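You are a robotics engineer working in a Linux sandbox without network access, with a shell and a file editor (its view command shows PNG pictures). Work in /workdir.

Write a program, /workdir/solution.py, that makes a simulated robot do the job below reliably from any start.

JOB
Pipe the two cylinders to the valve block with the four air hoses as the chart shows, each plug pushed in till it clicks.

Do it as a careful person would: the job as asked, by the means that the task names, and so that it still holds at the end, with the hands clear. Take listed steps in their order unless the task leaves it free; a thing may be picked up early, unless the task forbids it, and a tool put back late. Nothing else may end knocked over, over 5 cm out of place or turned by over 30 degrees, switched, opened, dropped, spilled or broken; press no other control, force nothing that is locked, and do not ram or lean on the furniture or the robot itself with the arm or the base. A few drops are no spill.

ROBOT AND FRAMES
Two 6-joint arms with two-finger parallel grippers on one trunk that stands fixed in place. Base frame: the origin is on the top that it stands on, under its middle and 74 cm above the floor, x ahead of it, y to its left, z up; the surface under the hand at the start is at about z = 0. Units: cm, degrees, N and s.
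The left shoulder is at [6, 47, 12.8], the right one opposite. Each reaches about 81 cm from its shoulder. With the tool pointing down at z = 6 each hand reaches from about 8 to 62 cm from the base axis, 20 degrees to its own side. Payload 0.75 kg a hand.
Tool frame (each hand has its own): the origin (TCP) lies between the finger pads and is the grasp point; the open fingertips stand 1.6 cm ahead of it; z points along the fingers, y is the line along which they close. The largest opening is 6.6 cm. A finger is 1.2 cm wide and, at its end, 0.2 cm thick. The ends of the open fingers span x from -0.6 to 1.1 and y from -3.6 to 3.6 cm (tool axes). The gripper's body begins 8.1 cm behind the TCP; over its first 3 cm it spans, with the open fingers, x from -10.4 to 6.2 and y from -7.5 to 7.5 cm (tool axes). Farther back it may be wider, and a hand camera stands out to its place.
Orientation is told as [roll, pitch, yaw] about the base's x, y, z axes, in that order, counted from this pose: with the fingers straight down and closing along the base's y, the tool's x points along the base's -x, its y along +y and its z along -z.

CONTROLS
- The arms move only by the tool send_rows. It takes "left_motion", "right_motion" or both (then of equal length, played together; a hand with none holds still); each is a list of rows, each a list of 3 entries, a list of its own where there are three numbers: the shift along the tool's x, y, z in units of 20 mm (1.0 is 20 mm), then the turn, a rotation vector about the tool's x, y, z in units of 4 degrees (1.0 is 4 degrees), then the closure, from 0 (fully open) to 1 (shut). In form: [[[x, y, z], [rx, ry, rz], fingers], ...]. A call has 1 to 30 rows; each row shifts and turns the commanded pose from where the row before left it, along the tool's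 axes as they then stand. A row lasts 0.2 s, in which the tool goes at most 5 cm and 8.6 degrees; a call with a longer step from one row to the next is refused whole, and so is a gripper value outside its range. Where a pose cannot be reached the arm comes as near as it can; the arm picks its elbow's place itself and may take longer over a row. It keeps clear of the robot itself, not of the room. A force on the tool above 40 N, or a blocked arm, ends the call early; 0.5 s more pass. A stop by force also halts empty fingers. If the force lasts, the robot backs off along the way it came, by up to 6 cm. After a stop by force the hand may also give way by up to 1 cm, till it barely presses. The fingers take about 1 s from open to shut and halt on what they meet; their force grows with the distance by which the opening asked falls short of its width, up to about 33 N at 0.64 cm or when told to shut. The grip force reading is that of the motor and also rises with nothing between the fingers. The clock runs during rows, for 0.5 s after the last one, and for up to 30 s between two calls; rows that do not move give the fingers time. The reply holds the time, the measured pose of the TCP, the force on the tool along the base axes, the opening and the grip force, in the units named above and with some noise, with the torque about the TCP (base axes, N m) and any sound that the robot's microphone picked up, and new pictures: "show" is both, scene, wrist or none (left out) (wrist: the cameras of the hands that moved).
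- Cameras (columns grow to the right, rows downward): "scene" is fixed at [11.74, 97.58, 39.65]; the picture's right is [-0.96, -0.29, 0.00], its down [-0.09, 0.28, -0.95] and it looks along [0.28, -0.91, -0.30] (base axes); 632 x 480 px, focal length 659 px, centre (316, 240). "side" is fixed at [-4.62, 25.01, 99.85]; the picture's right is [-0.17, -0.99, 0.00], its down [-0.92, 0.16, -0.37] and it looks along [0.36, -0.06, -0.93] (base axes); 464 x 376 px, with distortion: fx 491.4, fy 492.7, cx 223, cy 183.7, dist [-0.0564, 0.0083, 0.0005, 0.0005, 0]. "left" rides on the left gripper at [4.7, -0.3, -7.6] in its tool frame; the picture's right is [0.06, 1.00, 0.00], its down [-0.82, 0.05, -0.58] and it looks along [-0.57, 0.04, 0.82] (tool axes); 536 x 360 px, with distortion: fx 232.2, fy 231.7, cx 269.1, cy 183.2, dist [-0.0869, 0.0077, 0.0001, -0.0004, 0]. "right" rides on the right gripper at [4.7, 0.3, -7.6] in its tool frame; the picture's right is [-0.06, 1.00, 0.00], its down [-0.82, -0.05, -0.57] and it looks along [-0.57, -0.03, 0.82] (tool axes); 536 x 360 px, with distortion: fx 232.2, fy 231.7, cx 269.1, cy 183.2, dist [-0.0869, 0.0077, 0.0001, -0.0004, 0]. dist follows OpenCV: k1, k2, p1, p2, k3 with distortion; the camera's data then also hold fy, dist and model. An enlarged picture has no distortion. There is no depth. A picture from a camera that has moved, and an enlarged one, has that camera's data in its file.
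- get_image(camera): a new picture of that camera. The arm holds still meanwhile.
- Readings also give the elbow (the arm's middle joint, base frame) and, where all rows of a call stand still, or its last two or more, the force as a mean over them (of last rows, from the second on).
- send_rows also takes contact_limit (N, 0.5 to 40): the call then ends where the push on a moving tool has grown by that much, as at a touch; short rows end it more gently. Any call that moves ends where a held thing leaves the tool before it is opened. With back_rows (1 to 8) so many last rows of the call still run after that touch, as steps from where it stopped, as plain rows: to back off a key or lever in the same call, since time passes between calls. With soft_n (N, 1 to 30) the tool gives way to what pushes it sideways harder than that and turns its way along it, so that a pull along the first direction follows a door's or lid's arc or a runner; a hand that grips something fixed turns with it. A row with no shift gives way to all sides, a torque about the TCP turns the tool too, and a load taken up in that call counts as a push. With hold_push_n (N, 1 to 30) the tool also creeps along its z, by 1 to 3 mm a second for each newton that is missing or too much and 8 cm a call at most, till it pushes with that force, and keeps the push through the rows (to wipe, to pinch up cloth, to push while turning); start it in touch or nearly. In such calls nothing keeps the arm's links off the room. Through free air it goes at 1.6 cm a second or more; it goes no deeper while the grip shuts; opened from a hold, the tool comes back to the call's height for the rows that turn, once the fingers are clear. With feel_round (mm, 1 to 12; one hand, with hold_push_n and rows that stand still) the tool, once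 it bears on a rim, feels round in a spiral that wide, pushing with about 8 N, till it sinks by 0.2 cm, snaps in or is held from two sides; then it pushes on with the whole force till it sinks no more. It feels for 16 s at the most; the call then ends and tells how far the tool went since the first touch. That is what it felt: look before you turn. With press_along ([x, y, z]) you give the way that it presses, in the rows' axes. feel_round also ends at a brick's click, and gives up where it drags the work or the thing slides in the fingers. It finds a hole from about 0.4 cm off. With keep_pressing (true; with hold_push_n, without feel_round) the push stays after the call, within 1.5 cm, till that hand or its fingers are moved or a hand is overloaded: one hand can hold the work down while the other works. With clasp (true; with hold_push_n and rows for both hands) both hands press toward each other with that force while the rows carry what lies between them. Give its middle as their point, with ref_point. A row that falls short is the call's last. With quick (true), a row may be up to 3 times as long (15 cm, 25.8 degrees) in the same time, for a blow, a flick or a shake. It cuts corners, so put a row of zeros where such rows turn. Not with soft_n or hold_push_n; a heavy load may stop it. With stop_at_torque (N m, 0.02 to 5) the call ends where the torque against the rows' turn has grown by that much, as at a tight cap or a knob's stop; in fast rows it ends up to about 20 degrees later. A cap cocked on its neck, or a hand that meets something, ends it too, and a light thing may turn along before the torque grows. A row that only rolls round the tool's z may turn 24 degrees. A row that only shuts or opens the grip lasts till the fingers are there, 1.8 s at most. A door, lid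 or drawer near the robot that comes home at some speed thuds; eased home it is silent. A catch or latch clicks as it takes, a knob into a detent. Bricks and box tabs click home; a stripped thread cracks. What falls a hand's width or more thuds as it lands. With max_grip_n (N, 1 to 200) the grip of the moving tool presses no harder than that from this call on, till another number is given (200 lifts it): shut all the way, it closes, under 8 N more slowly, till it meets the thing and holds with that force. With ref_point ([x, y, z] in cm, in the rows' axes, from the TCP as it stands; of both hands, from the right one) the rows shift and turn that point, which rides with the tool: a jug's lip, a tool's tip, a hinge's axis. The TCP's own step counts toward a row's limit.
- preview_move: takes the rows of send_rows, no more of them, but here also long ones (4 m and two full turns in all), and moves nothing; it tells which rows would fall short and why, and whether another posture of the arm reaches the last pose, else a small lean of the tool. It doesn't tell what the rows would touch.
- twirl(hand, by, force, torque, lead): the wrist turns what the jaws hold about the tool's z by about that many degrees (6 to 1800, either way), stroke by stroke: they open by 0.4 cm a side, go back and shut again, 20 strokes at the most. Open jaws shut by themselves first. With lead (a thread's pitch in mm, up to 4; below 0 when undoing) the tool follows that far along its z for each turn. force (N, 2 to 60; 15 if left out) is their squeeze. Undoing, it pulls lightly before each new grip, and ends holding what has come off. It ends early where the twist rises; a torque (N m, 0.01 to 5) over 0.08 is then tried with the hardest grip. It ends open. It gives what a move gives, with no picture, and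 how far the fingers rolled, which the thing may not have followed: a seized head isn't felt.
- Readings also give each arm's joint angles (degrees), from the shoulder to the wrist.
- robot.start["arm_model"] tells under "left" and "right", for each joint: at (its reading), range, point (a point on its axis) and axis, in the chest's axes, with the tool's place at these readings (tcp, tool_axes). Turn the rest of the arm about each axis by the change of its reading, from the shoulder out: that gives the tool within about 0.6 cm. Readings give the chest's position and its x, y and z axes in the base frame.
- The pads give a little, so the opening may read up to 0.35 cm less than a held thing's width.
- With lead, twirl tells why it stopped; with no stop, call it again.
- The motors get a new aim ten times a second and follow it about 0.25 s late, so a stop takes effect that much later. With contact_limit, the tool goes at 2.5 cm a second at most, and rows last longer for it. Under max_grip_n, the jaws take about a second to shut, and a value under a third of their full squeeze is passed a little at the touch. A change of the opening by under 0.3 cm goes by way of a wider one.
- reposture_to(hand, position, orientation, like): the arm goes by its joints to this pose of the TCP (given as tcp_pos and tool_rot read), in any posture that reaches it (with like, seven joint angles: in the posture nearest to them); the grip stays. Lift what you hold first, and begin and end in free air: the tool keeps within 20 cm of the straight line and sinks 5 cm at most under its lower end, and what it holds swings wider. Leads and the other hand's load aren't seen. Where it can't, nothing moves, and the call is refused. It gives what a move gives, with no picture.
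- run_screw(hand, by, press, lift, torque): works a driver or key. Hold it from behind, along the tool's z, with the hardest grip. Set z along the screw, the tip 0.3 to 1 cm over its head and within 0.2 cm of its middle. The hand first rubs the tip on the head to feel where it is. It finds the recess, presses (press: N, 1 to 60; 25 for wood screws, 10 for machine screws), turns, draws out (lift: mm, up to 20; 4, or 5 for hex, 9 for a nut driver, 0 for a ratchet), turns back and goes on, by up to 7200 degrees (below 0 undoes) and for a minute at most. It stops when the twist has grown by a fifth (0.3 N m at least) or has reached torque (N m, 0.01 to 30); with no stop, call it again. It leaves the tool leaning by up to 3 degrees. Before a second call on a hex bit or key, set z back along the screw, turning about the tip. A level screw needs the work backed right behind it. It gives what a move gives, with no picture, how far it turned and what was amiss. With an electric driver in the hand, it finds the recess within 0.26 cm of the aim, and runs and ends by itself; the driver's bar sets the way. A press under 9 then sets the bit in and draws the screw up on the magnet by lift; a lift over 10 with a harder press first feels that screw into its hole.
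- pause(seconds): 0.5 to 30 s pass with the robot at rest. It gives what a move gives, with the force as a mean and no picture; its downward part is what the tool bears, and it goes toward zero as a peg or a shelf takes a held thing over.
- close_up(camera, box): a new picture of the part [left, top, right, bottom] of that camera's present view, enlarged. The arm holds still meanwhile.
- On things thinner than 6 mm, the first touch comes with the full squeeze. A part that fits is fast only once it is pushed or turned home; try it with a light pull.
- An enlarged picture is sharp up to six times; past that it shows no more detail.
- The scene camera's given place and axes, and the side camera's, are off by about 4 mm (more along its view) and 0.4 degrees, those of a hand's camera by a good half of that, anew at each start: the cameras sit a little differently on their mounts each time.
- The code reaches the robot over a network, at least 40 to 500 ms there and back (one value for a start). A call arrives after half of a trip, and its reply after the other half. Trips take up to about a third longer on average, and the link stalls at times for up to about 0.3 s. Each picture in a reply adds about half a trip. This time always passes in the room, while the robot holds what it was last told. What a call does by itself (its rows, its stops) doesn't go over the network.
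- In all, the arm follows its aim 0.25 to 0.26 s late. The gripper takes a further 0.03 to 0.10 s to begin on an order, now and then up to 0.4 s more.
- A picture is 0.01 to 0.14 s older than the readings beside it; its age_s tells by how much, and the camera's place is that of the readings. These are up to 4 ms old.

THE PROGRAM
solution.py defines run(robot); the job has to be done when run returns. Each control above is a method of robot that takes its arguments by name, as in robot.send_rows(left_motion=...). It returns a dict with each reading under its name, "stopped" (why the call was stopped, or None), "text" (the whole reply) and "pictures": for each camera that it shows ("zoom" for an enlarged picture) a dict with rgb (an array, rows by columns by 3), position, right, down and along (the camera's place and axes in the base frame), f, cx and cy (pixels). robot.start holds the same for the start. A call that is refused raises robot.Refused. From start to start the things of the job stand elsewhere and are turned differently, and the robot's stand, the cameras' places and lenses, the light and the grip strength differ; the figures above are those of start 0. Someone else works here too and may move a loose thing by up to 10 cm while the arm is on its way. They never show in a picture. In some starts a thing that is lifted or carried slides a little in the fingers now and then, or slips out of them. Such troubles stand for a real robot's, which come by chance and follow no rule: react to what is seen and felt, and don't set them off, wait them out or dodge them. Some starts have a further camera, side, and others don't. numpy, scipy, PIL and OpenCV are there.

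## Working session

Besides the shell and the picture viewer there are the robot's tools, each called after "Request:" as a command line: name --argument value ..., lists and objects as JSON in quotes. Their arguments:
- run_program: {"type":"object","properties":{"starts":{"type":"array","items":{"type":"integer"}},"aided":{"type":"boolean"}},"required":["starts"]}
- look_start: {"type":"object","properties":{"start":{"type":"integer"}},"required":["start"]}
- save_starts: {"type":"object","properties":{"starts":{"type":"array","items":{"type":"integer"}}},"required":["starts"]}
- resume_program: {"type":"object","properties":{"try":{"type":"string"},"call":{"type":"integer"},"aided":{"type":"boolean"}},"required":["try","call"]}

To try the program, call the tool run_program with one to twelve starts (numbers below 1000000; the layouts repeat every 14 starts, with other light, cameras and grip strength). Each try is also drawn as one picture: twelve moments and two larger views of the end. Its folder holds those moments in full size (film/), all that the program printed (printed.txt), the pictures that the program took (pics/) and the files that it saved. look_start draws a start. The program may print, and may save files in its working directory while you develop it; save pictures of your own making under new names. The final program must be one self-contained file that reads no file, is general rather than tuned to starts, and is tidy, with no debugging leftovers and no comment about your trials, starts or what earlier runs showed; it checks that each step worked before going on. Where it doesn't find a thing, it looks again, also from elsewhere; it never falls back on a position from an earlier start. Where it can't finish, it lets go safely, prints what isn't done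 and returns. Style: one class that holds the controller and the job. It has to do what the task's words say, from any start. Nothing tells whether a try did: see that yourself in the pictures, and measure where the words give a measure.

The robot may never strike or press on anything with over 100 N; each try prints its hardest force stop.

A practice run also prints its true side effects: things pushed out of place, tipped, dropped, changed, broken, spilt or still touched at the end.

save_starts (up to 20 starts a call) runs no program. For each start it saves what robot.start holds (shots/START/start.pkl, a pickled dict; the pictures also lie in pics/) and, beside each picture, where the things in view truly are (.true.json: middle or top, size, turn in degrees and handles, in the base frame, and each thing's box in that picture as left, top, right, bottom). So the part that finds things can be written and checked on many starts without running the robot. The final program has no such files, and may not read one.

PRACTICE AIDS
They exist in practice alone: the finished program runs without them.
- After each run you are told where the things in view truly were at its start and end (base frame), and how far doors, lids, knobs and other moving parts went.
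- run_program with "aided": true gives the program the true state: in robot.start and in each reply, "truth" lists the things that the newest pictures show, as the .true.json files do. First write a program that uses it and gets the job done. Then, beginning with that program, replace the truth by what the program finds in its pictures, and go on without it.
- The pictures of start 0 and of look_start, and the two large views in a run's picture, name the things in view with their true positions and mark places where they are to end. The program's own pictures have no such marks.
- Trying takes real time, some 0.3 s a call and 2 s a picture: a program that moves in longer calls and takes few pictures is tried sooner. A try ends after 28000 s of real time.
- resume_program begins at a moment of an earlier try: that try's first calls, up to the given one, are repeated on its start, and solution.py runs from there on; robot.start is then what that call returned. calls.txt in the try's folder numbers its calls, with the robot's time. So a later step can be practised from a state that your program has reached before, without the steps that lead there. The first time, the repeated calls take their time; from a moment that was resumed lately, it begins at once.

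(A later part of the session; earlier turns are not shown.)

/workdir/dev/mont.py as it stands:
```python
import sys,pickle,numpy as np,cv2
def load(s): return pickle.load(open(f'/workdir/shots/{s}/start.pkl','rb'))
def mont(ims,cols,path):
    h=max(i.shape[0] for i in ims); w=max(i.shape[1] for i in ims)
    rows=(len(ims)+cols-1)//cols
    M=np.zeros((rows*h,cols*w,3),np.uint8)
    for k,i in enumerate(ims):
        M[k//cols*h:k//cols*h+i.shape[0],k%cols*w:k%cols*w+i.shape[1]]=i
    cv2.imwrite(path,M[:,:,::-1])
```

Request:
run_program --starts '[0]' --aided true

```text
start 0: the program ran to its end; ended at 28 s after 24 calls; force stops 0; side effects: none; picture: runs/002_start0/film.png
truly, at the start (base frame, cm): blue air hose middle [42.6, 6.4, 0.3]; blue hose plug middle [43.2, 27.4, 0.6], turned 179.0 degrees; blue hose plug middle [42.2, -14.5, 0.6], turned 0.0 degrees; yellow air hose middle [38.0, 21.1, 0.3]; yellow hose plug middle [39.2, 42.0, 0.6], turned -4.0 degrees; yellow hose plug middle [36.8, 0.2, 0.6], turned 177.0 degrees; red air hose middle [48.9, 21.5, 0.4]; red hose plug middle [51.7, 42.2, 0.7], turned -12.0 degrees; red hose plug middle [46.3, 0.8, 0.6], turned 175.0 degrees; black air hose middle [41.3, 12.7, 0.5]; black hose plug middle [40.7, 33.6, 0.6], turned -180.0 degrees; black hose plug middle [45.4, -7.7, 0.6], turned 19.0 degrees; air line chart middle [58.2, 15.1, 13.3], turned -90.0 degrees; plug-in relay middle [31.8, -22.8, 2.0], turned -90.0 degrees; red fuse middle [25.8, -22.8, 1.9], turned -90.0 degrees; terminal plug middle [19.8, -26.0, 1.7], turned -90.0 degrees
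truly, at the end (base frame, cm): blue air hose middle [42.6, 6.4, 0.3]; blue hose plug middle [43.2, 27.4, 0.6], turned 179.0 degrees; blue hose plug middle [42.2, -14.5, 0.6], turned 0.0 degrees; yellow air hose middle [38.0, 21.1, 0.3]; yellow hose plug middle [39.2, 42.0, 0.6], turned -4.0 degrees; yellow hose plug middle [36.8, 0.2, 0.6], turned 177.0 degrees; red air hose middle [48.9, 21.5, 0.4]; red hose plug middle [51.7, 42.2, 0.7], turned -12.0 degrees; red hose plug middle [46.3, 0.8, 0.6], turned 175.0 degrees; black air hose middle [41.3, 12.7, 0.5]; black hose plug middle [40.7, 33.6, 0.6], turned -180.0 degrees; black hose plug middle [45.4, -7.7, 0.6], turned 19.0 degrees; plug-in relay middle [31.8, -22.8, 2.0], turned -90.0 degrees; plug-in relay middle [31.8, -27.6, 2.0], turned -90.0 degrees; red fuse middle [25.8, -22.8, 1.9], turned -90.0 degrees; yellow fuse middle [25.8, -27.6, 1.9], turned -90.0 degrees
 [0.1, 0.5, -0.2]
right_ft_force: [3.0, 2.5, 2.4]
right_wrist_torque: [-0.1, 0.08, -0.01]
right_gripper_width: 6.6
right_gripper_force: 0.1
right_joint angles: [42.2, -6.2, 0.0, 93.3, 0.4, 93.3, 42.4]
right_elbow: [7.94, -45.16, 43.32]
left joints allow a turn about the tool's z of: [220.0, -120.0]
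chest position: [-0.01, -0.01, 12.8]
chest axes: [[1.0, 0.0, 0.0], [0.0, 1.0, 0.0], [0.0, 0.0, 1.0]]
cmd [28. 15. 22.] [ 0. 20.  0.] -> [27.99, 15.15, 22.03] [0.4, 19.3, 0.3] [-2.1, 3.6, -1.3] 6.1 None
cmd [28. 15. 22.] [ 0. 20.  0.] -> [27.99, 15.14, 22.04] [0.4, 19.3, 0.2] [-2.1, 3.2, -1.8] 7.2 None
cmd [28. 15. 22.] [ 0. 20.  0.] -> [27.99, 15.14, 22.04] [0.4, 19.3, 0.2] [-1.5, 2.3, -1.3] 8.2 None
cmd [28.  15.2 22. ] [ 0. 20.  0.] -> [28.02, 15.15, 22.05] [0.4, 19.3, 0.3] [-1.5, 1.8, -2.2] 9.3 None
cmd [28.  15.4 22. ] [ 0. 20.  0.] -> [28.1, 15.26, 21.96] [0.4, 19.4, 0.2] [2.4, -2.6, 1.7] 10.4 None
cmd [28.  15.6 22. ] [ 0. 20.  0.] -> [28.12, 15.41, 21.81] [0.6, 19.6, 0.3] [2.6, -3.8, 2.2] 11.4 None
cmd [28.  15.8 22. ] [ 0. 20.  0.] -> [28.15, 15.55, 21.68] [0.8, 19.8, 0.3] [4.1, -3.8, 1.7] 12.5 None
cmd [28.  15.8 22.2] [ 0. 20.  0.] -> [28.14, 15.58, 21.66] [0.9, 19.9, 0.4] [2.9, -3.9, 0.7] 13.5 None
cmd [28.  15.8 22.4] [ 0. 20.  0.] -> [28.03, 15.71, 21.7] [1.2, 20.1, 0.4] [1.0, -0.5, -2.1] 14.5 None
cmd [28.  15.8 22.6] [ 0. 20.  0.] -> [28.02, 15.79, 21.87] [1.3, 20.2, 0.3] [-1.1, -0.1, -1.7] 15.6 None
cmd [28.  15.8 22.8] [ 0. 20.  0.] -> [28.07, 15.78, 22.09] [1.2, 20.2, 0.3] [-0.4, 0.2, -1.3] 16.6 None
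2.10 times; it has an f, cx and cy of its own
{'position': array([26.24, 15.3 , 30.81]), 'right': array([-0.0544,  0.9978,  0.0388]), 'down': array([0.9652, 0.0425, 0.2578]), 'along': array([ 0.2556,  0.0515, -0.9654]), 'f': 487.6, 'cx': 265.5, 'cy': 320.9, 'age_s': 0.043, 'rgb': (357, 536, 3)}
cmd [26. 15. 11.] [ 0. 20.  0.] -> [26.34, 15.07, 11.4] [0.1, 19.2, 0.2] [-0.5, -0.1, 1.2] 18.8 None
{'position': array([24.33, 14.74, 20.  ]), 'right': array([-0.0588,  0.9981,  0.02  ]), 'down': array([0.9604, 0.0511, 0.2739]), 'along': array([ 0.2724,  0.0353, -0.9616]), 'f': 1025.3, 'cx': 263.6, 'cy': 282.6, 'age_s': 0.045, 'rgb': (357, 536, 3)}
cmd [38. 35. 16.] [0. 0. 0.] -> [38.09, 34.95, 15.8] [-0.1, 0.7, 0.2] [4.6, -1.0, 0.8] 21.8 None
cmd [40. 40.  6.] [0. 0. 0.] -> [40.31, 39.78, 6.49] [-0.4, -0.4, 0.1] [1.2, -0.6, 1.9] 23.5 None
every row is in reach
cmd [38. 35. 20.] [0. 0. 0.] -> [38.05, 34.97, 19.31] [0.1, 1.1, 0.0] [0.7, 0.7, -2.2] 27.8 None
```

```bash
cd /workdir; ls -R runs/002_start0 | head -60; head -c 3500 runs/002_start0/printed.txt; cat runs/002_start0/calls.txt | head -5
```

```text
runs/002_start0:
calls.txt
film
film.png
log.pkl
pics
printed.txt
solution.py

runs/002_start0/film:
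00_0s.png
01_5s.png
02_5s.png
03_11s.png
04_11s.png
05_17s.png
06_17s.png
07_22s.png
08_22s.png
09_28s.png
10_28s.png
11_28s.png

runs/002_start0/pics:
000_left.json
000_left.png
000_right.json
000_right.png
000_scene.json
000_scene.png
000_side.json
000_side.png
002_left.json
002_left.png
002_scene.json
002_scene.png
016_zoom.json
016_zoom.png
017_left.json
017_left.png
018_zoom.json
018_zoom.png
021_left.json
021_left.png
022_zoom.json
022_zoom.png
023_zoom.json
023_zoom.png
024_zoom.json
024_zoom.png
025_zoom.json
025_zoom.png
/workdir/runs/002_start0 ['.link', 'solution.py', 'printed.txt', 'pics'] True 2
['Refused', 'start']
cmd [ 30. -25.  25.] [0. 0. 0.] -> [30.05, -24.99, 24.85] [0.1, 0.5, -0.2] [3.5, 3.0, 2.1] 2.5 None
time: 2.5
left_tcp_pos: [38.03, 30.66, 22.93]
left_tool_rot: [0.5, 0.9, -0.1]
left_ft_force: [-3.1, 2.2, -1.7]
left_wrist_torque: [0.0, -0.09, 0.0]
left_gripper_width: 6.62
left_gripper_force: 0.0
left_joint angles: [27.0, 0.7, 0.0, 88.9, 0.0, 91.5, 26.9]
left_elbow: [11.98, 43.83, 42.67]
right_tcp_pos: [30.05, -24.99, 24.85]
right_tool_rot: [0.1, 0.5, -0.2]
right_ft_force: [3.5, 3.0, 2.1]
right_wrist_torque: [-0.09, 0.03, -0.02]
right_gripper_width: 6.6
right_gripper_force: 0.1
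right_joint angles: [42.2, -6.1, 0.0, 93.1, 0.4, 93.3, 42.4]
right_elbow: [7.94, -45.16, 43.32]
right joints allow a turn about the tool's z of: [130.0, -210.0]
chest position: [-0.01, -0.01, 12.8]
chest axes: [[1.0, 0.0, 0.0], [0.0, 1.0, 0.0], [0.0, 0.0, 1.0]]
dict_keys(['stopped', 'text', 'time', 'left_tcp_pos', 'left_tool_rot', 'left_ft_force', 'left_wrist_torque', 'left_gripper_width', 'left_gripper_force', 'left_joint angles', 'left_elbow', 'right_tcp_pos', 'right_tool_rot', 'right_ft_force', 'right_wrist_torque', 'right_gripper_width', 'right_gripper_force', 'right_joint angles', 'right_elbow', "right joints allow a turn about the tool's z of", 'chest position', 'chest axes', 'truth', 'pictures'])
cmd [28. 15. 22.] [ 0. 20.  0.] -> [28.0, 15.21, 21.98] [0.5, 19.3, 0.2] [-3.8, 4.2, -2.3] 4.8 None
time: 4.8
left_tcp_pos: [28.0, 15.21, 21.98]
left_tool_rot: [0.5, 19.3, 0.2]
left_ft_force: [-3.8, 4.2, -2.3]
left_wrist_torque: [-0.03, -0.11, -0.01]
left_gripper_width: 6.62
left_gripper_force: 0.1
left_joint angles: [48.2, 13.6, 0.0, 75.8, 14.4, 103.6, 50.0]
left_elbow: [14.57, 37.49, 40.62]
right_tcp_pos: [29.97, -25.05, 24.82]
right_tool_rot: [0.1, 0.5, -0.2]
right_ft_force: [3.0, 2.5, 2.4]
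right_wrist_torque: [-0.1, 0.08, -0.01]
right_gripper_width: 6.6
right_gripper_force: 0.1
right_joint angles: [42.2, -6.2, 0.0, 93.3, 0.4, 93.3, 42.4]
right_elbow: [7.94, -45.16, 43.32]
left joints allow a turn about the tool's z of: [220.0, -120.0]
chest position: [-0.01, -0.01, 12.8]
chest axes: [[1.0, 0.0, 0.0], [0.0, 1.0, 0.0], [0.0, 0.0, 1.0]]
cmd [28. 15. 22.] [ 0. 20.  0.] -> [27.99, 15.15, 22.03] [0.4, 19.3, 0.3] [-2.1, 3.6, -1.3] 6.1 None
cmd [28. 15. 22.] [ 0. 20.  0.] -> [27.99, 15.14, 22.04] [0.4, 19.3, 0.2] [-2.1, 3.2, -1.8] 7.2 None
cmd [28. 15. 22.] [ 0. 20.  0.] -> [27.99, 15.14, 22.04] [0.4, 19.3, 0.2] [-1.5, 2.3, -1.3] 8.2 None
cmd [28.  15.2 22. ] [ 0. 20.  0.] -> [28.02, 15.15, 22.05] [0.4, 19.3, 0.3] [-1.5, 1.8, -2.2] 9.3 None
cmd [28.  15.4 22. ] [ 0. 20.  0.] -> [28.1, 15.26, 21.96] [0.4, 19.4, 0.2] [2.4, -2.6, 1.7] 10.4 None
cmd [28.  15.6 22. ] [ 0. 20.  0.] -> [28.12, 15.41, 21.81] [0.6, 19.6, 0.3] [2.6, -3.8, 2.2] 11.4 None
cmd [28.  15.8 22. ] [ 0. 20.  0.] -> [28.15, 15.55, 21.68] [0.8, 19.8, 0.3] [4.1, -3.8, 1.7] 12.5 None
cmd [28.  15.8 22.2] [ 0. 20.  0.] -> [28.14, 15.58, 21.66] [0.9, 19.9, 0.4] [2.9, -3.9, 0.7] 13.5 None
cmd [28.  15.8 22.4] [ 0. 20.  0.] -> [28.03, 15.71, 21.7] [1.2, 20.1, 0.4] [1.0, -0.5, -2.1] 14.5 None
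cmd [28.  15.8 22.6] [ 0. 20.  0.] -> [28.02, 15.79, 21.87] [1.3, 20.2, 0.3] [-1.1, -0.1, -1.7] 15.6 None
cmd [28.  15.8 22.8] [ 0. 20.  0.] -> [28.07, 15.78, 22.09] [1.2, 20.2, 0.3] [-0.4, 0.2, -1.3] 16.6 None
2.10 times; it has an f, cx and cy of its own
{'position': array([26.24, 15.3 , 30.81]), 'right': array([-0.0544,  1 2.5 s send_rows
2 4.8 s send_rows
3 6.1 s send_rows
4 7.2 s send_rows
5 8.2 s send_rows
```

```bash
cd /workdir/dev; python3 -c "
from mont import *
P='/workdir/runs/002_start0/pics/'
mont([cv2.imread(P+n+'.png')[:,:,::-1] for n in '002_left 016_zoom 017_left 018_zoom 021_left 022_zoom 023_zoom 024_zoom 025_zoom'.split()],3,'/workdir/v/a.png')"
```

```text
(no output)
```

View /workdir/v/a.png

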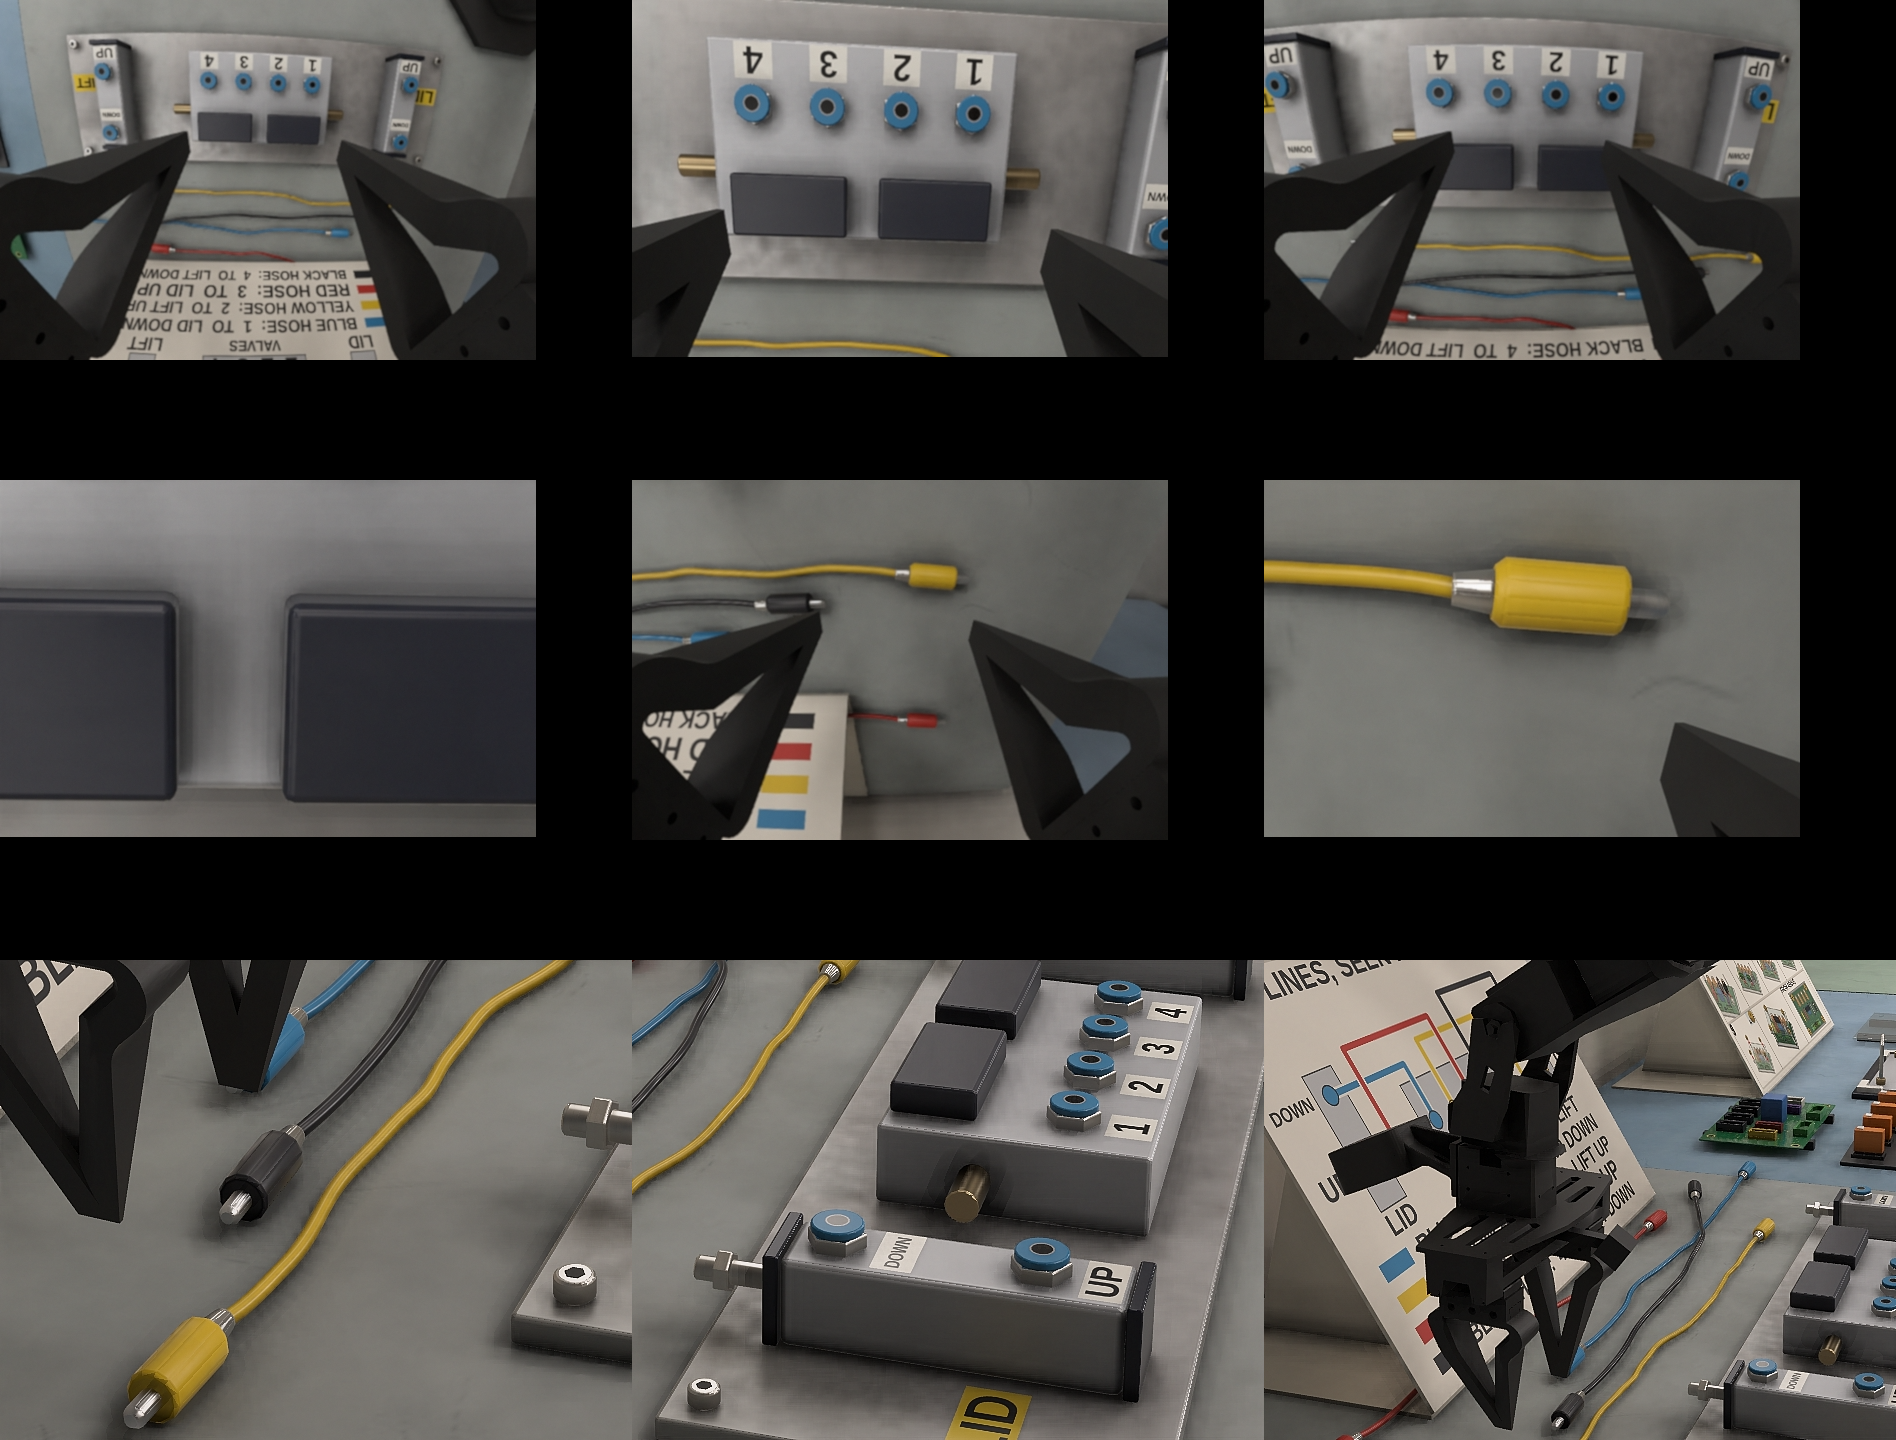

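```bash
cd /workdir/dev; cat > lib.py <<'E'
import numpy as np, cv2, pickle, json, glob
from scipy.spatial.transform import Rotation as Rot
from scipy.optimize import least_squares
np.set_printoptions(precision=2,suppress=True,linewidth=160)
R0=np.diag([-1.,1,-1])
def rmat(rpy): return Rot.from_euler('xyz',rpy,degrees=True).as_matrix()@R0
def rpy(R): return Rot.from_matrix(R@R0).as_euler('xyz',degrees=True)
def rv(v): return Rot.from_rotvec(v).as_matrix()
def unit(v): v=np.asarray(v,float); return v/np.linalg.norm(v)
class Cam:
    def __init__(s,p):
        s.rgb=p.get('rgb'); s.t=np.array(p['position'],float)
        M=np.array([p['right'],p['down'],p['along']],float).T
        u,_,vt=np.linalg.svd(M); s.R=u@vt
        s.f=np.array([p['f'],p.get('fy',p['f'])]); s.c=np.array([p['cx'],p['cy']],float)
        s.d=np.array(p.get('dist',[0]*5),float)
    def dist(s,n):
        x,y=n[...,0],n[...,1]; r=x*x+y*y; k1,k2,p1,p2,k3=s.d
        g=1+r*(k1+r*(k2+r*k3))
        return np.stack([x*g+2*p1*x*y+p2*(r+2*x*x),y*g+p1*(r+2*y*y)+2*p2*x*y],-1)
    def proj(s,P,R=None,t=None):
        q=(np.asarray(P,float)-(s.t if t is None else t))@(s.R if R is None else R)
        return s.dist(q[...,:2]/q[...,2:])*s.f+s.c
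    def ray(s,uv):
        m=(np.asarray(uv,float)-s.c)/s.f; n=m.copy()
        for _ in range(15): n=n+(m-s.dist(n))
        d=np.concatenate([n,np.ones(n.shape[:-1]+(1,))],-1)@s.R.T
        return d/np.linalg.norm(d,axis=-1,keepdims=True)
    def onz(s,uv,z):
        d=s.ray(uv); return s.t+d*((z-s.t[2])/d[...,2:])
def loadpic(path):
    p=json.load(open(path+'.json')); p['rgb']=cv2.imread(path+'.png')[:,:,::-1].copy(); return p
def load(s): return pickle.load(open(f'/workdir/shots/{s}/start.pkl','rb'))
def mont(ims,cols,path):
    h=max(i.shape[0] for i in ims); w=max(i.shape[1] for i in ims)
    rows=(len(ims)+cols-1)//cols
    M=np.zeros((rows*h,cols*w,3),np.uint8)
    for k,i in enumerate(ims):
        if i.ndim==2: i=np.dstack([i]*3)
        M[k//cols*h:k//cols*h+i.shape[0],k%cols*w:k%cols*w+i.shape[1]]=i
    cv2.imwrite(path,M[:,:,::-1])
def ortho(c,z,x0=10,x1=60,y0=-25,y1=55,s=8):
    X,Y=np.meshgrid(np.arange(x1,x0,-1/s),np.arange(y1,y0,-1/s),indexing='ij')
    uv=c.proj(np.stack([X,Y,np.full_like(X,z)],-1)).astype(np.float32)
    return cv2.remap(c.rgb,uv[...,0],uv[...,1],cv2.INTER_LINEAR)
E
cat > a.py <<'E'
from lib import *
def blobs(c):
    im=c.rgb.astype(float)+5
    b=(im[...,2]-im[...,0])/(im[...,2]+im[...,0])
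    n,l,st,ce=cv2.connectedComponentsWithStats((b>.27).astype(np.uint8))
    out=[]
    for i in range(1,n):
        if 6<st[i,4]<250:
            P=c.onz(ce[i],4.5)
            if 10<P[0]<42 and -8<P[1]<38: out.append(ce[i])
    return out
for s in range(20):
    d=load(s); A=Cam(d['pictures']['scene']);B=Cam(d['pictures']['side'])
    o=[]
    for a in blobs(A):
        for b in blobs(B):
            da,db=A.ray(a),B.ray(b)
            t=np.linalg.lstsq(np.array([da,-db]).T,B.t-A.t,rcond=None)[0]
            P,Q=A.t+t[0]*da,B.t+t[1]*db
            if np.linalg.norm(P-Q)<1.5 and 2.5<P[2]<6.5: o.append((P+Q)/2)
    o=sorted(o,key=lambda p:-p[1])
    print(s,' '.join(str(p.round(1)) for p in o[:10]))
E
python3 a.py
```

```text
0 [22.2 31.3  3.8] [28.8 31.2  3.6]
1 [18.1 31.6  4.4] [18.8 20.5  4.6] [18.8 16.9  4.6] [18.8 13.3  4.6] [18.7  9.6  4.7]
2 [27.5 31.6  4.5] [33.9 31.6  4.5] [28.7 20.9  3.5] [28.3 20.6  4.5] [28.7 13.6  3.4] [28.3 13.3  4.5] [27.9 13.1  5.5] [28.3  9.8  4.5] [27.9  9.5  5.5] [27.5 -1.3  4.5]
3 [23.5 21.1  4.5] [23.3 20.2  3.6] [23.2 19.3  2.7] [23.8 18.3  5.3] [23.6 17.4  4.4] [23.5 16.5  3.6]
4 [22.3 31.9  5.3] [28.7 31.8  5.4] [23.2 20.7  5.2] [23.7 20.5  2.8] [23.1 17.2  5.2] [23.1 13.6  5.2] [23.1 10.   5.2] [22.6 -0.8  4.7]
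5 [22.5 32.4  4.3] [23.4 21.3  4.3] [22.6 20.2  5.8] [24.1 15.2  2.7] [22.7 13.2  5.8] [23.4 10.5  4.2]
6 [17.7 31.5  4.4] [24.  31.5  4.7] [18.4 20.5  4.8] [18.4 17.   4.9] [18.4 13.5  5. ] [18.4  9.9  4.9] [17.6 -1.   5. ] [23.9 -1.   4.9]
7 
8 
9 [27.5 31.4  5. ] [33.9 31.4  5. ] [28.2 20.3  5.1] [28.3 16.7  5. ] [28.2 13.1  5.1] [28.1  9.5  5. ] [33.6 -1.7  5.3]
10 
11 
12 [37.2 32.6  3.3] [18.  10.1  4. ]
13 [21.6 30.8  4.9] [28.  30.8  5. ] [22.4 19.9  4.9] [22.4 16.3  4.8] [22.4 12.8  4.8] [22.4  9.2  4.8] [27.8 -1.8  4.9] [21.6 -1.8  4.8]
14 
15 [18.4 17.1  4.8] [18.3 13.5  4.9] [18.4  9.9  4.8] [17.6 -1.   4.6] [24.  -1.1  4.6]
16 
17 [21.9 30.8  5.1] [28.3 30.8  5.3] [22.7 19.9  5.1] [22.7 16.3  5.1] [22.7 12.7  5.2] [22.7  9.2  5.1] [21.8 -1.8  5.1]
18 
19 [30.2 31.9  3.1] [23.4 31.8  3.4] [24.  20.5  3.8] [24.  17.   3.7] [24.  13.3  3.9] [23.9  9.7  3.8] [23.  -1.5  3.8] [29.3 -1.6  4.1]
```

```bash
cd /workdir/dev; cat > ctl.py <<'E'
from lib import *
def rx(a): a=np.radians(a);c,s=np.cos(a),np.sin(a);return np.array([[1,0,0],[0,c,-s],[0,s,c]])
def ry(a): a=np.radians(a);c,s=np.cos(a),np.sin(a);return np.array([[c,0,s],[0,1,0],[-s,0,c]])
def rz(a): a=np.radians(a);c,s=np.cos(a),np.sin(a);return np.array([[c,-s,0],[s,c,0],[0,0,1]])
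RT=np.array([[0,0,1.],[0,1,0],[-1,0,0]])
SG={'left':-1,'right':1}
L1,L2,L3,OFF=30.585,30.0,19.97,11.227
LO=np.array([-175,-104,2,-175,-105,-175.]);HI=np.array([175,70,178,175,126,175.])
def sh(h): return np.array([6,-47*SG[h],12.8])
def fk(h,q,full=False):
    s=SG[h];A=rz(s*q[0]); e=sh(h)+A@ry(q[1]+OFF)@[0,0,L1]
    B=A@ry(q[1]+q[2]-90); w=e+B[:,0]*L2
    R=B@rx(s*q[3])@ry(q[4])@rx(s*q[5])@RT
    return (w+R[:,2]*L3,R,e,w) if full else (w+R[:,2]*L3,R)
def ik(h,p,R):
    s=SG[h];w=np.array(p)-R[:,2]*L3-sh(h); D=np.linalg.norm(w)
    if D>L1+L2-.05: return []
    psi=np.degrees(np.arctan2(w[1],w[0])); el=np.degrees(np.arctan2(w[2],np.hypot(w[0],w[1])))
    a=np.degrees(np.arccos((L1*L1+D*D-L2*L2)/(2*L1*D))); b=np.degrees(np.arccos((L2*L2+D*D-L1*L1)/(2*L2*D)))
    q2=90-el-a-OFF; pit=b-el; q3=pit+90-q2
    M=(rz(psi)@ry(pit)).T@R@RT.T
    out=[]
    for g in(1,-1):
        q5=g*np.arccos(np.clip(M[0,0],-1,1)); q4=np.arctan2(g*M[1,0],-g*M[2,0]); q6=np.arctan2(g*M[0,1],g*M[0,2])
        q=np.array([s*psi,q2,q3,s*np.degrees(q4),np.degrees(q5),s*np.degrees(q6)])
        if (q>LO).all() and (q<HI).all(): out.append(q)
    return out
def toolR(a,alpha,y=None,sgn=1):
    "tool axes with plug axis a at alpha from tool z, toward sgn*x; y closing direction"
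    a=unit(a); y=unit(y-a*(np.dot(y,a))); n=np.cross(y,a)
    al=np.radians(alpha)*sgn
    return np.array([a*np.sin(al)+n*np.cos(al),y,a*np.cos(al)-n*np.sin(al)]).T
def pickR(a,alpha,sgn=1): return toolR(a,alpha,sgn*np.cross([0,0,-1],a),sgn)
def insR(head,alpha,sgn=1):
    d=np.array([np.cos(np.radians(head)),np.sin(np.radians(head)),0])
    return toolR([0,0,-1],alpha,sgn*np.cross(d,[0,0,-1]),sgn)
class C:
    def __init__(s,robot):
        s.r=robot;s.o=robot.start;s.log=[];s.g={h:1-s.o[h+'_gripper_width']/6.6 if s.o[h+'_gripper_force']<3 else 1 for h in SG}
        s.g={h:max(0,v) for h,v in s.g.items()}
        s.truth=s.o.get('truth')
    def pose(s,h): return np.array(s.o[h+'_tcp_pos']),rmat(s.o[h+'_tool_rot'])
    def q(s,h): return np.array(s.o[h+'_joint angles'])[[0,1,3,4,5,6]]
    def call(s,name,h=None,tag='',**k):
        o=getattr(s.r,name)(**k); o['tag']=tag;o['call']=name; s.log.append(o)
        if 'left_tcp_pos' in o: s.o=o
        if o.get('truth'): s.truth=o['truth']
        if h: print(len(s.log),tag,o['time'],h,o[h+'_tcp_pos'],o[h+'_tool_rot'],'F',o[h+'_ft_force'],'w',o[h+'_gripper_width'],o[h+'_gripper_force'],o['stopped'] or '',o.get('sound',''))
        return o
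    def follow(s,h,poses,**k):
        p,R=s.pose(h);rows=[]
        for P,Q in poses:
            rows.append([list(R.T@(P-p)/2),list(np.degrees(Rot.from_matrix(R.T@Q).as_rotvec())/4),s.g[h]]);p,R=P,Q
        show=k.pop('show',None)
        for i in range(0,len(rows),30):
            kk=dict(k)
            if show and i+30>=len(rows): kk['show']=show
            o=s.call('send_rows',h,**{h+'_motion':rows[i:i+30]},**kk)
            if o['stopped']: break
        return o
    def line(s,h,p,R=None,step=3,**k):
        p0,Ra=s.pose(h);p=np.array(p,float);R=Ra if R is None else R
        v=Rot.from_matrix(Ra.T@R).as_rotvec()
        n=int(max(1,np.ceil(np.linalg.norm(p-p0)/step),np.ceil(np.degrees(np.linalg.norm(v))/6)))
        return s.follow(h,[(p0+(p-p0)*(i+1)/n,Ra@rv(v*(i+1)/n)) for i in range(n)],**k)
    def shift(s,h,d,**k): return s.line(h,s.pose(h)[0]+d,**k)
    def joint(s,h,p,R,**k):
        q0=s.q(h);q1=min(ik(h,p,R),key=lambda q:abs(q-q0).sum());print('   q',q1)
        p0=s.pose(h)[0];p=np.array(p,float)
        for n in range(1,200):
            P=[(p0+(p-p0)*i/n,fk(h,q0+(q1-q0)*i/n)[1]) for i in range(n+1)]
            if all(np.linalg.norm(a[0]-b[0])<3.5 and Rot.from_matrix(a[1].T@b[1]).magnitude()<np.radians(7) for a,b in zip(P,P[1:])): break
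        return s.follow(h,P[1:],**k)
    def grip(s,h,g,n=1,**k):
        s.g[h]=g; return s.call('send_rows',h,**{h+'_motion':[[[0,0,0],[0,0,0],g]]*n},**k)
    def zoom(s,cam,box,tag=''): return s.call('close_up',camera=cam,box=[int(b) for b in box],tag=tag)['pictures']['zoom']
    def pic(s,cam,tag=''): return s.call('get_image',camera=cam,tag=tag)['pictures'][cam]
    def zoomat(s,cam,P,w,tag=''):
        c=Cam(s.r.start['pictures'][cam]);u,v=c.proj(P);r=w/2*c.f[0]/np.linalg.norm(P-c.t)
        return s.zoom(cam,[u-r,v-r*.76,u+r,v+r*.76],tag)
    def plugs(s,col): return [t for t in s.truth if t['name']==col+' hose plug']
    def save(s): pickle.dump(s.log,open('log.pkl','wb'))
if __name__=='__main__':
    for o in pickle.load(open('/workdir/runs/002_start0/log.pkl','rb'))[::4]:
        for h in SG:
            if h+'_tcp_pos' not in o: continue
            q=np.array(o[h+'_joint angles'])[[0,1,3,4,5,6]];p,R,e,w=fk(h,q,True)
            print(h,p-o[h+'_tcp_pos'],rpy(R)-o[h+'_tool_rot'],e-o[h+'_elbow'],ik(h,p,R)[0]-q)
    print(pickR([0,1,0],60),insR(0,60),rpy(insR(0,60)),ik('left',[39,42,1],pickR([0,1,0],60)),ik('left',[23,15,7],insR(0,60)),ik('left',[37,0,1],pickR([0,-1,0],60)))
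    o=pickle.load(open('/workdir/runs/002_start0/log.pkl','rb'))[-2];print({k:v for k,v in o.items() if k not in('pictures','truth')},o['truth'][:2])
E
python3 ctl.py
```

```text
left [-0.01  0.03  0.04] [-0.    0.08  0.  ] [-0.35  0.3   0.05] [-0. -0.  0. -0.  0.  0.]
right [-0.   -0.02  0.01] [-0.01 -0.01  0.02] [ 0.08 -0.   -0.06] [ 0. -0.  0.  0.  0.  0.]
left [-0.   -0.02  0.01] [-0.1  -0.   -0.07] [-0.05 -0.02 -0.21] [0. 0. 0. 0. 0. 0.]
right [ 0.   -0.02  0.01] [-0.07  0.06  0.02] [ 0.01 -0.08 -0.05] [ 0.  0. -0. -0.  0.  0.]
left [-0.01 -0.01  0.02] [-0.08  0.04 -0.  ] [-0.13  0.11 -0.18] [-0.  0. -0.  0.  0.  0.]
right [-0.04 -0.01  0.02] [-0.    0.13  0.03] [0.09 0.29 0.05] [ 0. -0.  0. -0.  0.  0.]
left [-0.01 -0.01  0.04] [-0.12 -0.05 -0.08] [-0.03 -0.03  0.16] [ 0. -0.  0.  0. -0.  0.]
right [-0.02  0.05 -0.02] [0.07 0.06 0.03] [0.09 0.29 0.05] [ 0. -0.  0. -0.  0.  0.]
left [-0.01  0.01 -0.02] [ 0.07  0.06 -0.03] [-0.05 -0.1  -0.09] [ 0. -0.  0. -0.  0.  0.]
right [-0.03  0.05  0.  ] [ 0.03 -0.02  0.03] [0.05 0.25 0.05] [-0. -0.  0. -0.  0.  0.]
[[ 0.    1.    0.  ]
 [ 0.87  0.    0.5 ]
 [ 0.5   0.   -0.87]] [[-0.5  -0.    0.87]
 [ 0.    1.    0.  ]
 [-0.87  0.   -0.5 ]] [  0. -60.   0.] [array([ 24.42,  18.11, 116.77, -30.94,  62.32, -46.77]), array([ 24.42,  18.11, 116.77, 149.06, -62.32, 133.23])] [array([ 90.53,  14.39, 126.86, -69.77,  67.36, 137.29]), array([ 90.53,  14.39, 126.86, 110.23, -67.36, -42.71])] [array([ 50.05,  36.02,  84.58,  30.25,  39.58, 119.84]), array([  50.05,   36.02,   84.58, -149.75,  -39.58,  -60.16])]
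{'stopped': None, 'text': '1.92 times; it has an f, cx and cy of its own', '1.92 times; it has an f, cx and cy of its own': ''} [{'name': 'blue air hose', 'centre': [42.6, 6.4, 0.3], 'corners': [[42.2, -12.6, 0.6], [42.2, -12.6, 0.6], [43.2, 25.4, 0.6], [43.2, 25.4, 0.6]], 'top_z': 0.6}, {'name': 'blue hose plug', 'centre': [43.2, 27.4, 0.6], 'size': [1.3, 1.3, 4.4], 'yaw': 179.0, 'tilt': 90, 'foot_top_z': [-0.1, 1.4]}]
```

```bash
cd /workdir; cat > solution.py <<'E'
import sys; sys.path.insert(0,'/workdir/dev')
from ctl import *
def run(robot):
    c=C(robot);h='left'
    try:
        t=max(c.plugs('yellow'),key=lambda t:t['centre'][1]);P=np.array(t['centre']);a=np.array([0,1.,0])
        c.line('right',[25,-30,25],rmat([0,0,0]))
        c.joint(h,[30,15,22],rmat([0,25,0]),show='wrist',tag='survey')
        R=pickR(a,60);c.g[h]=.55
        c.joint(h,P+[0,0,12],R)
        G=P-R[:,2]*1.2
        c.line(h,G+[0,0,2.5],R);c.line(h,G+[0,0,2.5],R,show='wrist',tag='pre')
        c.zoom(h,[200,90,340,190])
        c.shift(h,[0,0,-3.5],step=.3,contact_limit=5,tag='down')
        c.grip(h,1,show='wrist',tag='grip');print(c.plugs('yellow'))
        c.zoomat('side',P,12)
        c.shift(h,[0,0,12],show='both');print(c.plugs('yellow'))
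        c.zoom(h,[200,60,340,190])
        R=insR(-20,60)
        c.joint(h,np.array([28,16.8,11])-R[:,2]*1.2,R,show='both');print(c.plugs('yellow'))
        c.line(h,np.array([28,16.8,7.7])-R[:,2]*1.2,R,show='both');print(c.plugs('yellow'))
        c.zoom(h,[200,40,340,180])
        c.zoomat('side',np.array([28,16.8,7]),16)
        c.pic('side')
    finally: c.save()
E
```

```text
(no output)
```

Request:
run_program --starts '[7]' --aided true

```text
start 7: the program ran to its end; ended at 25 s after 16 calls; force stops 0; side effects: al yellow hose a is still touched; picture: runs/003_start7/film.png
truly, at the start (base frame, cm): blue air hose middle [48.4, 15.0, 0.3]; blue hose plug middle [48.5, 36.0, 0.6], turned -180.0 degrees; blue hose plug middle [48.5, -6.0, 0.6], turned 0.0 degrees; yellow air hose middle [41.0, 15.4, 0.3]; yellow hose plug middle [41.0, 36.4, 0.6], turned 0.0 degrees; yellow hose plug middle [40.8, -5.6, 0.6], turned 180.0 degrees; red air hose middle [51.8, 15.0, 0.3]; red hose plug middle [51.7, 36.0, 0.6], turned 0.0 degrees; red hose plug middle [51.7, -6.0, 0.6], turned 180.0 degrees; black air hose middle [44.9, 19.3, 0.3]; black hose plug middle [44.8, 40.3, 0.7], turned -180.0 degrees; black hose plug middle [45.1, -1.7, 0.7], turned 0.0 degrees; red fuse middle [30.8, -22.8, 1.9], turned -90.0 degrees; plug-in relay middle [36.8, -22.8, 2.0], turned -90.0 degrees; terminal plug middle [24.8, -26.0, 1.7], turned -90.0 degrees; yellow fuse middle [30.8, -27.6, 1.9], turned -90.0 degrees
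truly, at the end (base frame, cm): blue air hose middle [48.4, 15.0, 0.3]; blue hose plug middle [48.5, 36.0, 0.6], turned -180.0 degrees; blue hose plug middle [48.5, -6.0, 0.6], turned 0.0 degrees; yellow air hose middle [34.4, 8.6, 10.0]; yellow hose plug middle [31.0, 20.2, 11.9], turned -43.0 degrees; yellow hose plug middle [41.2, -5.8, 0.7], turned -151.0 degrees; red air hose middle [51.8, 15.0, 0.3]; red hose plug middle [51.7, 36.0, 0.6], turned 0.0 degrees; red hose plug middle [51.7, -6.0, 0.6], turned 180.0 degrees; black air hose middle [44.9, 19.3, 0.3]; black hose plug middle [44.8, 40.3, 0.7], turned -180.0 degrees; black hose plug middle [45.1, -1.7, 0.7], turned 0.0 degrees; terminal plug middle [24.8, -26.0, 1.7], turned -90.0 degrees; terminal plug middle [24.8, -34.0, 1.7], turned -90.0 degrees; logic card middle [30.8, -32.4, 2.3], turned -90.0 degrees; yellow fuse middle [30.8, -27.6, 1.9], turned -90.0 degrees
1  3.0 right [25.09, -29.93, 24.84] [0.7, -0.1, -0.3] F [2.2, 2.8, 1.7] w 6.6 0.0  
   q [ 44.61  19.4   68.72  18.33 109.29  48.04]
2 survey 5.1 left [30.09, 15.18, 21.83] [0.8, 24.3, 0.3] F [-3.1, 4.2, -1.6] w 6.58 0.1  
   q [ 30.46  13.11  97.93 -25.61  85.73 -53.78]
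3  9.2 left [40.81, 36.05, 12.27] [-1.0, 29.5, -90.1] F [3.4, -2.6, 0.6] w 3.01 0.0  
4  10.4 left [41.06, 35.83, 4.89] [0.6, 29.5, -89.6] F [-0.3, -1.3, 1.1] w 3.01 0.1  
5 pre 11.3 left [41.09, 35.87, 4.15] [0.5, 29.9, -89.9] F [0.5, -1.5, 1.6] w 3.01 0.0  
7 down 14.7 left [41.19, 35.77, 1.46] [0.4, 30.1, -90.3] F [-1.0, -0.1, -0.5] w 3.01 0.1 stopped in row 11 (left hand): the force on the tool changed by as much as was asked; the commanded pose now lies on the row's line, as far along as the tool got 
8 grip 16.0 left [41.12, 35.79, 1.48] [0.2, 30.2, -90.4] F [-1.4, -0.2, -0.1] w 1.16 22.6  
[{'name': 'yellow hose plug', 'centre': [41.3, 36.4, 0.7], 'size': [1.3, 1.3, 4.4], 'yaw': 1.0, 'tilt': 90, 'foot_top_z': [0.0, 1.3]}, {'name': 'yellow hose plug', 'centre': [40.9, -5.5, 0.7], 'size': [1.3, 1.3, 4.4], 'yaw': 180.0, 'tilt': 90, 'foot_top_z': [0.0, 1.3]}]
10  17.9 left [41.01, 35.94, 12.49] [-1.2, 30.9, -91.1] F [1.3, 0.0, -3.7] w 1.16 22.6  
[{'name': 'yellow hose plug', 'centre': [41.2, 36.5, 11.7], 'size': [1.3, 1.3, 4.4], 'yaw': 31.0, 'tilt': 92, 'foot_top_z': [10.9, 12.4]}, {'name': 'yellow hose plug', 'centre': [40.9, -3.1, 0.7], 'size': [1.3, 1.3, 4.4], 'yaw': 178.0, 'tilt': 90, 'foot_top_z': [0.0, 1.3]}]
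   q [ 78.72  -4.52 140.55  91.82 -47.78 -53.25]
12  23.2 left [30.33, 21.05, 12.65] [-0.7, -59.4, -46.7] F [3.6, -3.4, -2.2] w 1.16 23.0  
[{'name': 'yellow hose plug', 'centre': [31.0, 20.2, 11.9], 'size': [1.3, 1.3, 4.4], 'yaw': -43.0, 'tilt': 3, 'foot_top_z': [9.7, 14.2]}, {'name': 'yellow hose plug', 'centre': [41.2, -5.8, 0.7], 'size': [1.3, 1.3, 4.4], 'yaw': -151.0, 'tilt': 90, 'foot_top_z': [-0.2, 1.6]}]
13  24.3 left [30.32, 21.08, 12.62] [-1.1, -59.3, -46.2] F [2.1, -1.6, -1.3] w 1.16 22.9  
[{'name': 'yellow hose plug', 'centre': [31.0, 20.2, 11.9], 'size': [1.3, 1.3, 4.4], 'yaw': -43.0, 'tilt': 3, 'foot_top_z': [9.7, 14.1]}, {'name': 'yellow hose plug', 'centre': [41.2, -5.8, 0.7], 'size': [1.3, 1.3, 4.4], 'yaw': -151.0, 'tilt': 90, 'foot_top_z': [-0.3, 1.6]}]
```

```bash
cd /workdir; cat > dev/show.py <<'E'
import sys,os
from lib import *
run=sorted(glob.glob('/workdir/runs/*'))[-1] if len(sys.argv)<2 or sys.argv[1]=='-' else glob.glob('/workdir/runs/'+sys.argv[1]+'*')[0]
fs=[f for f in sorted(glob.glob(run+'/pics/*.png')) if not os.path.basename(f).startswith('000')]
if len(sys.argv)>2: fs=[f for f in fs if any(os.path.basename(f).startswith(a) for a in sys.argv[2:])]
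ims=[]
for f in fs:
    im=cv2.imread(f)[:,:,::-1].copy()
    if im.shape[0]>380: im=cv2.resize(im,None,fx=380/im.shape[0],fy=380/im.shape[0],interpolation=cv2.INTER_AREA)
    cv2.putText(im,os.path.basename(f)[:-4],(3,15),0,.55,(255,0,255),2);ims.append(im)
print(run,len(ims));mont(ims,3 if len(ims)>4 else 2,'/workdir/v/a.png')
E
cd dev; python3 show.py; cat $(ls -d ../runs/*|tail -1)/printed.txt | cut -c1-330
```

```text
/workdir/runs/003_start7 15
1  3.0 right [25.09, -29.93, 24.84] [0.7, -0.1, -0.3] F [2.2, 2.8, 1.7] w 6.6 0.0  
   q [ 44.61  19.4   68.72  18.33 109.29  48.04]
2 survey 5.1 left [30.09, 15.18, 21.83] [0.8, 24.3, 0.3] F [-3.1, 4.2, -1.6] w 6.58 0.1  
   q [ 30.46  13.11  97.93 -25.61  85.73 -53.78]
3  9.2 left [40.81, 36.05, 12.27] [-1.0, 29.5, -90.1] F [3.4, -2.6, 0.6] w 3.01 0.0  
4  10.4 left [41.06, 35.83, 4.89] [0.6, 29.5, -89.6] F [-0.3, -1.3, 1.1] w 3.01 0.1  
5 pre 11.3 left [41.09, 35.87, 4.15] [0.5, 29.9, -89.9] F [0.5, -1.5, 1.6] w 3.01 0.0  
7 down 14.7 left [41.19, 35.77, 1.46] [0.4, 30.1, -90.3] F [-1.0, -0.1, -0.5] w 3.01 0.1 stopped in row 11 (left hand): the force on the tool changed by as much as was asked; the commanded pose now lies on the row's line, as far along as the tool got 
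8 grip 16.0 left [41.12, 35.79, 1.48] [0.2, 30.2, -90.4] F [-1.4, -0.2, -0.1] w 1.16 22.6  
[{'name': 'yellow hose plug', 'centre': [41.3, 36.4, 0.7], 'size': [1.3, 1.3, 4.4], 'yaw': 1.0, 'tilt': 90, 'foot_top_z': [0.0, 1.3]}, {'name': 'yellow hose plug', 'centre': [40.9, -5.5, 0.7], 'size': [1.3, 1.3, 4.4], 'yaw': 180.0, 'tilt': 90, 'foot_top_z': [0.0, 1.3]}]
10  17.9 left [41.01, 35.94, 12.49] [-1.2, 30.9, -91.1] F [1.3, 0.0, -3.7] w 1.16 22.6  
[{'name': 'yellow hose plug', 'centre': [41.2, 36.5, 11.7], 'size': [1.3, 1.3, 4.4], 'yaw': 31.0, 'tilt': 92, 'foot_top_z': [10.9, 12.4]}, {'name': 'yellow hose plug', 'centre': [40.9, -3.1, 0.7], 'size': [1.3, 1.3, 4.4], 'yaw': 178.0, 'tilt': 90, 'foot_top_z': [0.0, 1.3]}]
   q [ 78.72  -4.52 140.55  91.82 -47.78 -53.25]
12  23.2 left [30.33, 21.05, 12.65] [-0.7, -59.4, -46.7] F [3.6, -3.4, -2.2] w 1.16 23.0  
[{'name': 'yellow hose plug', 'centre': [31.0, 20.2, 11.9], 'size': [1.3, 1.3, 4.4], 'yaw': -43.0, 'tilt': 3, 'foot_top_z': [9.7, 14.2]}, {'name': 'yellow hose plug', 'centre': [41.2, -5.8, 0.7], 'size': [1.3, 1.3, 4.4], 'yaw': -151.0, 'tilt': 90, 'foot_top_z': [-0.2, 1.6]}]
13  24.3 left [30.32, 21.08, 12.62] [-1.1, -59.3, -46.2] F [2.1, -1.6, -1.3] w 1.16 22.9  
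[{'name': 'yellow hose plug', 'centre': [31.0, 20.2, 11.9], 'size': [1.3, 1.3, 4.4], 'yaw': -43.0, 'tilt': 3, 'foot_top_z': [9.7, 14.1]}, {'name': 'yellow hose plug', 'centre': [41.2, -5.8, 0.7], 'size': [1.3, 1.3, 4.4], 'yaw': -151.0, 'tilt': 90, 'foot_top_z': [-0.3, 1.6]}]
```

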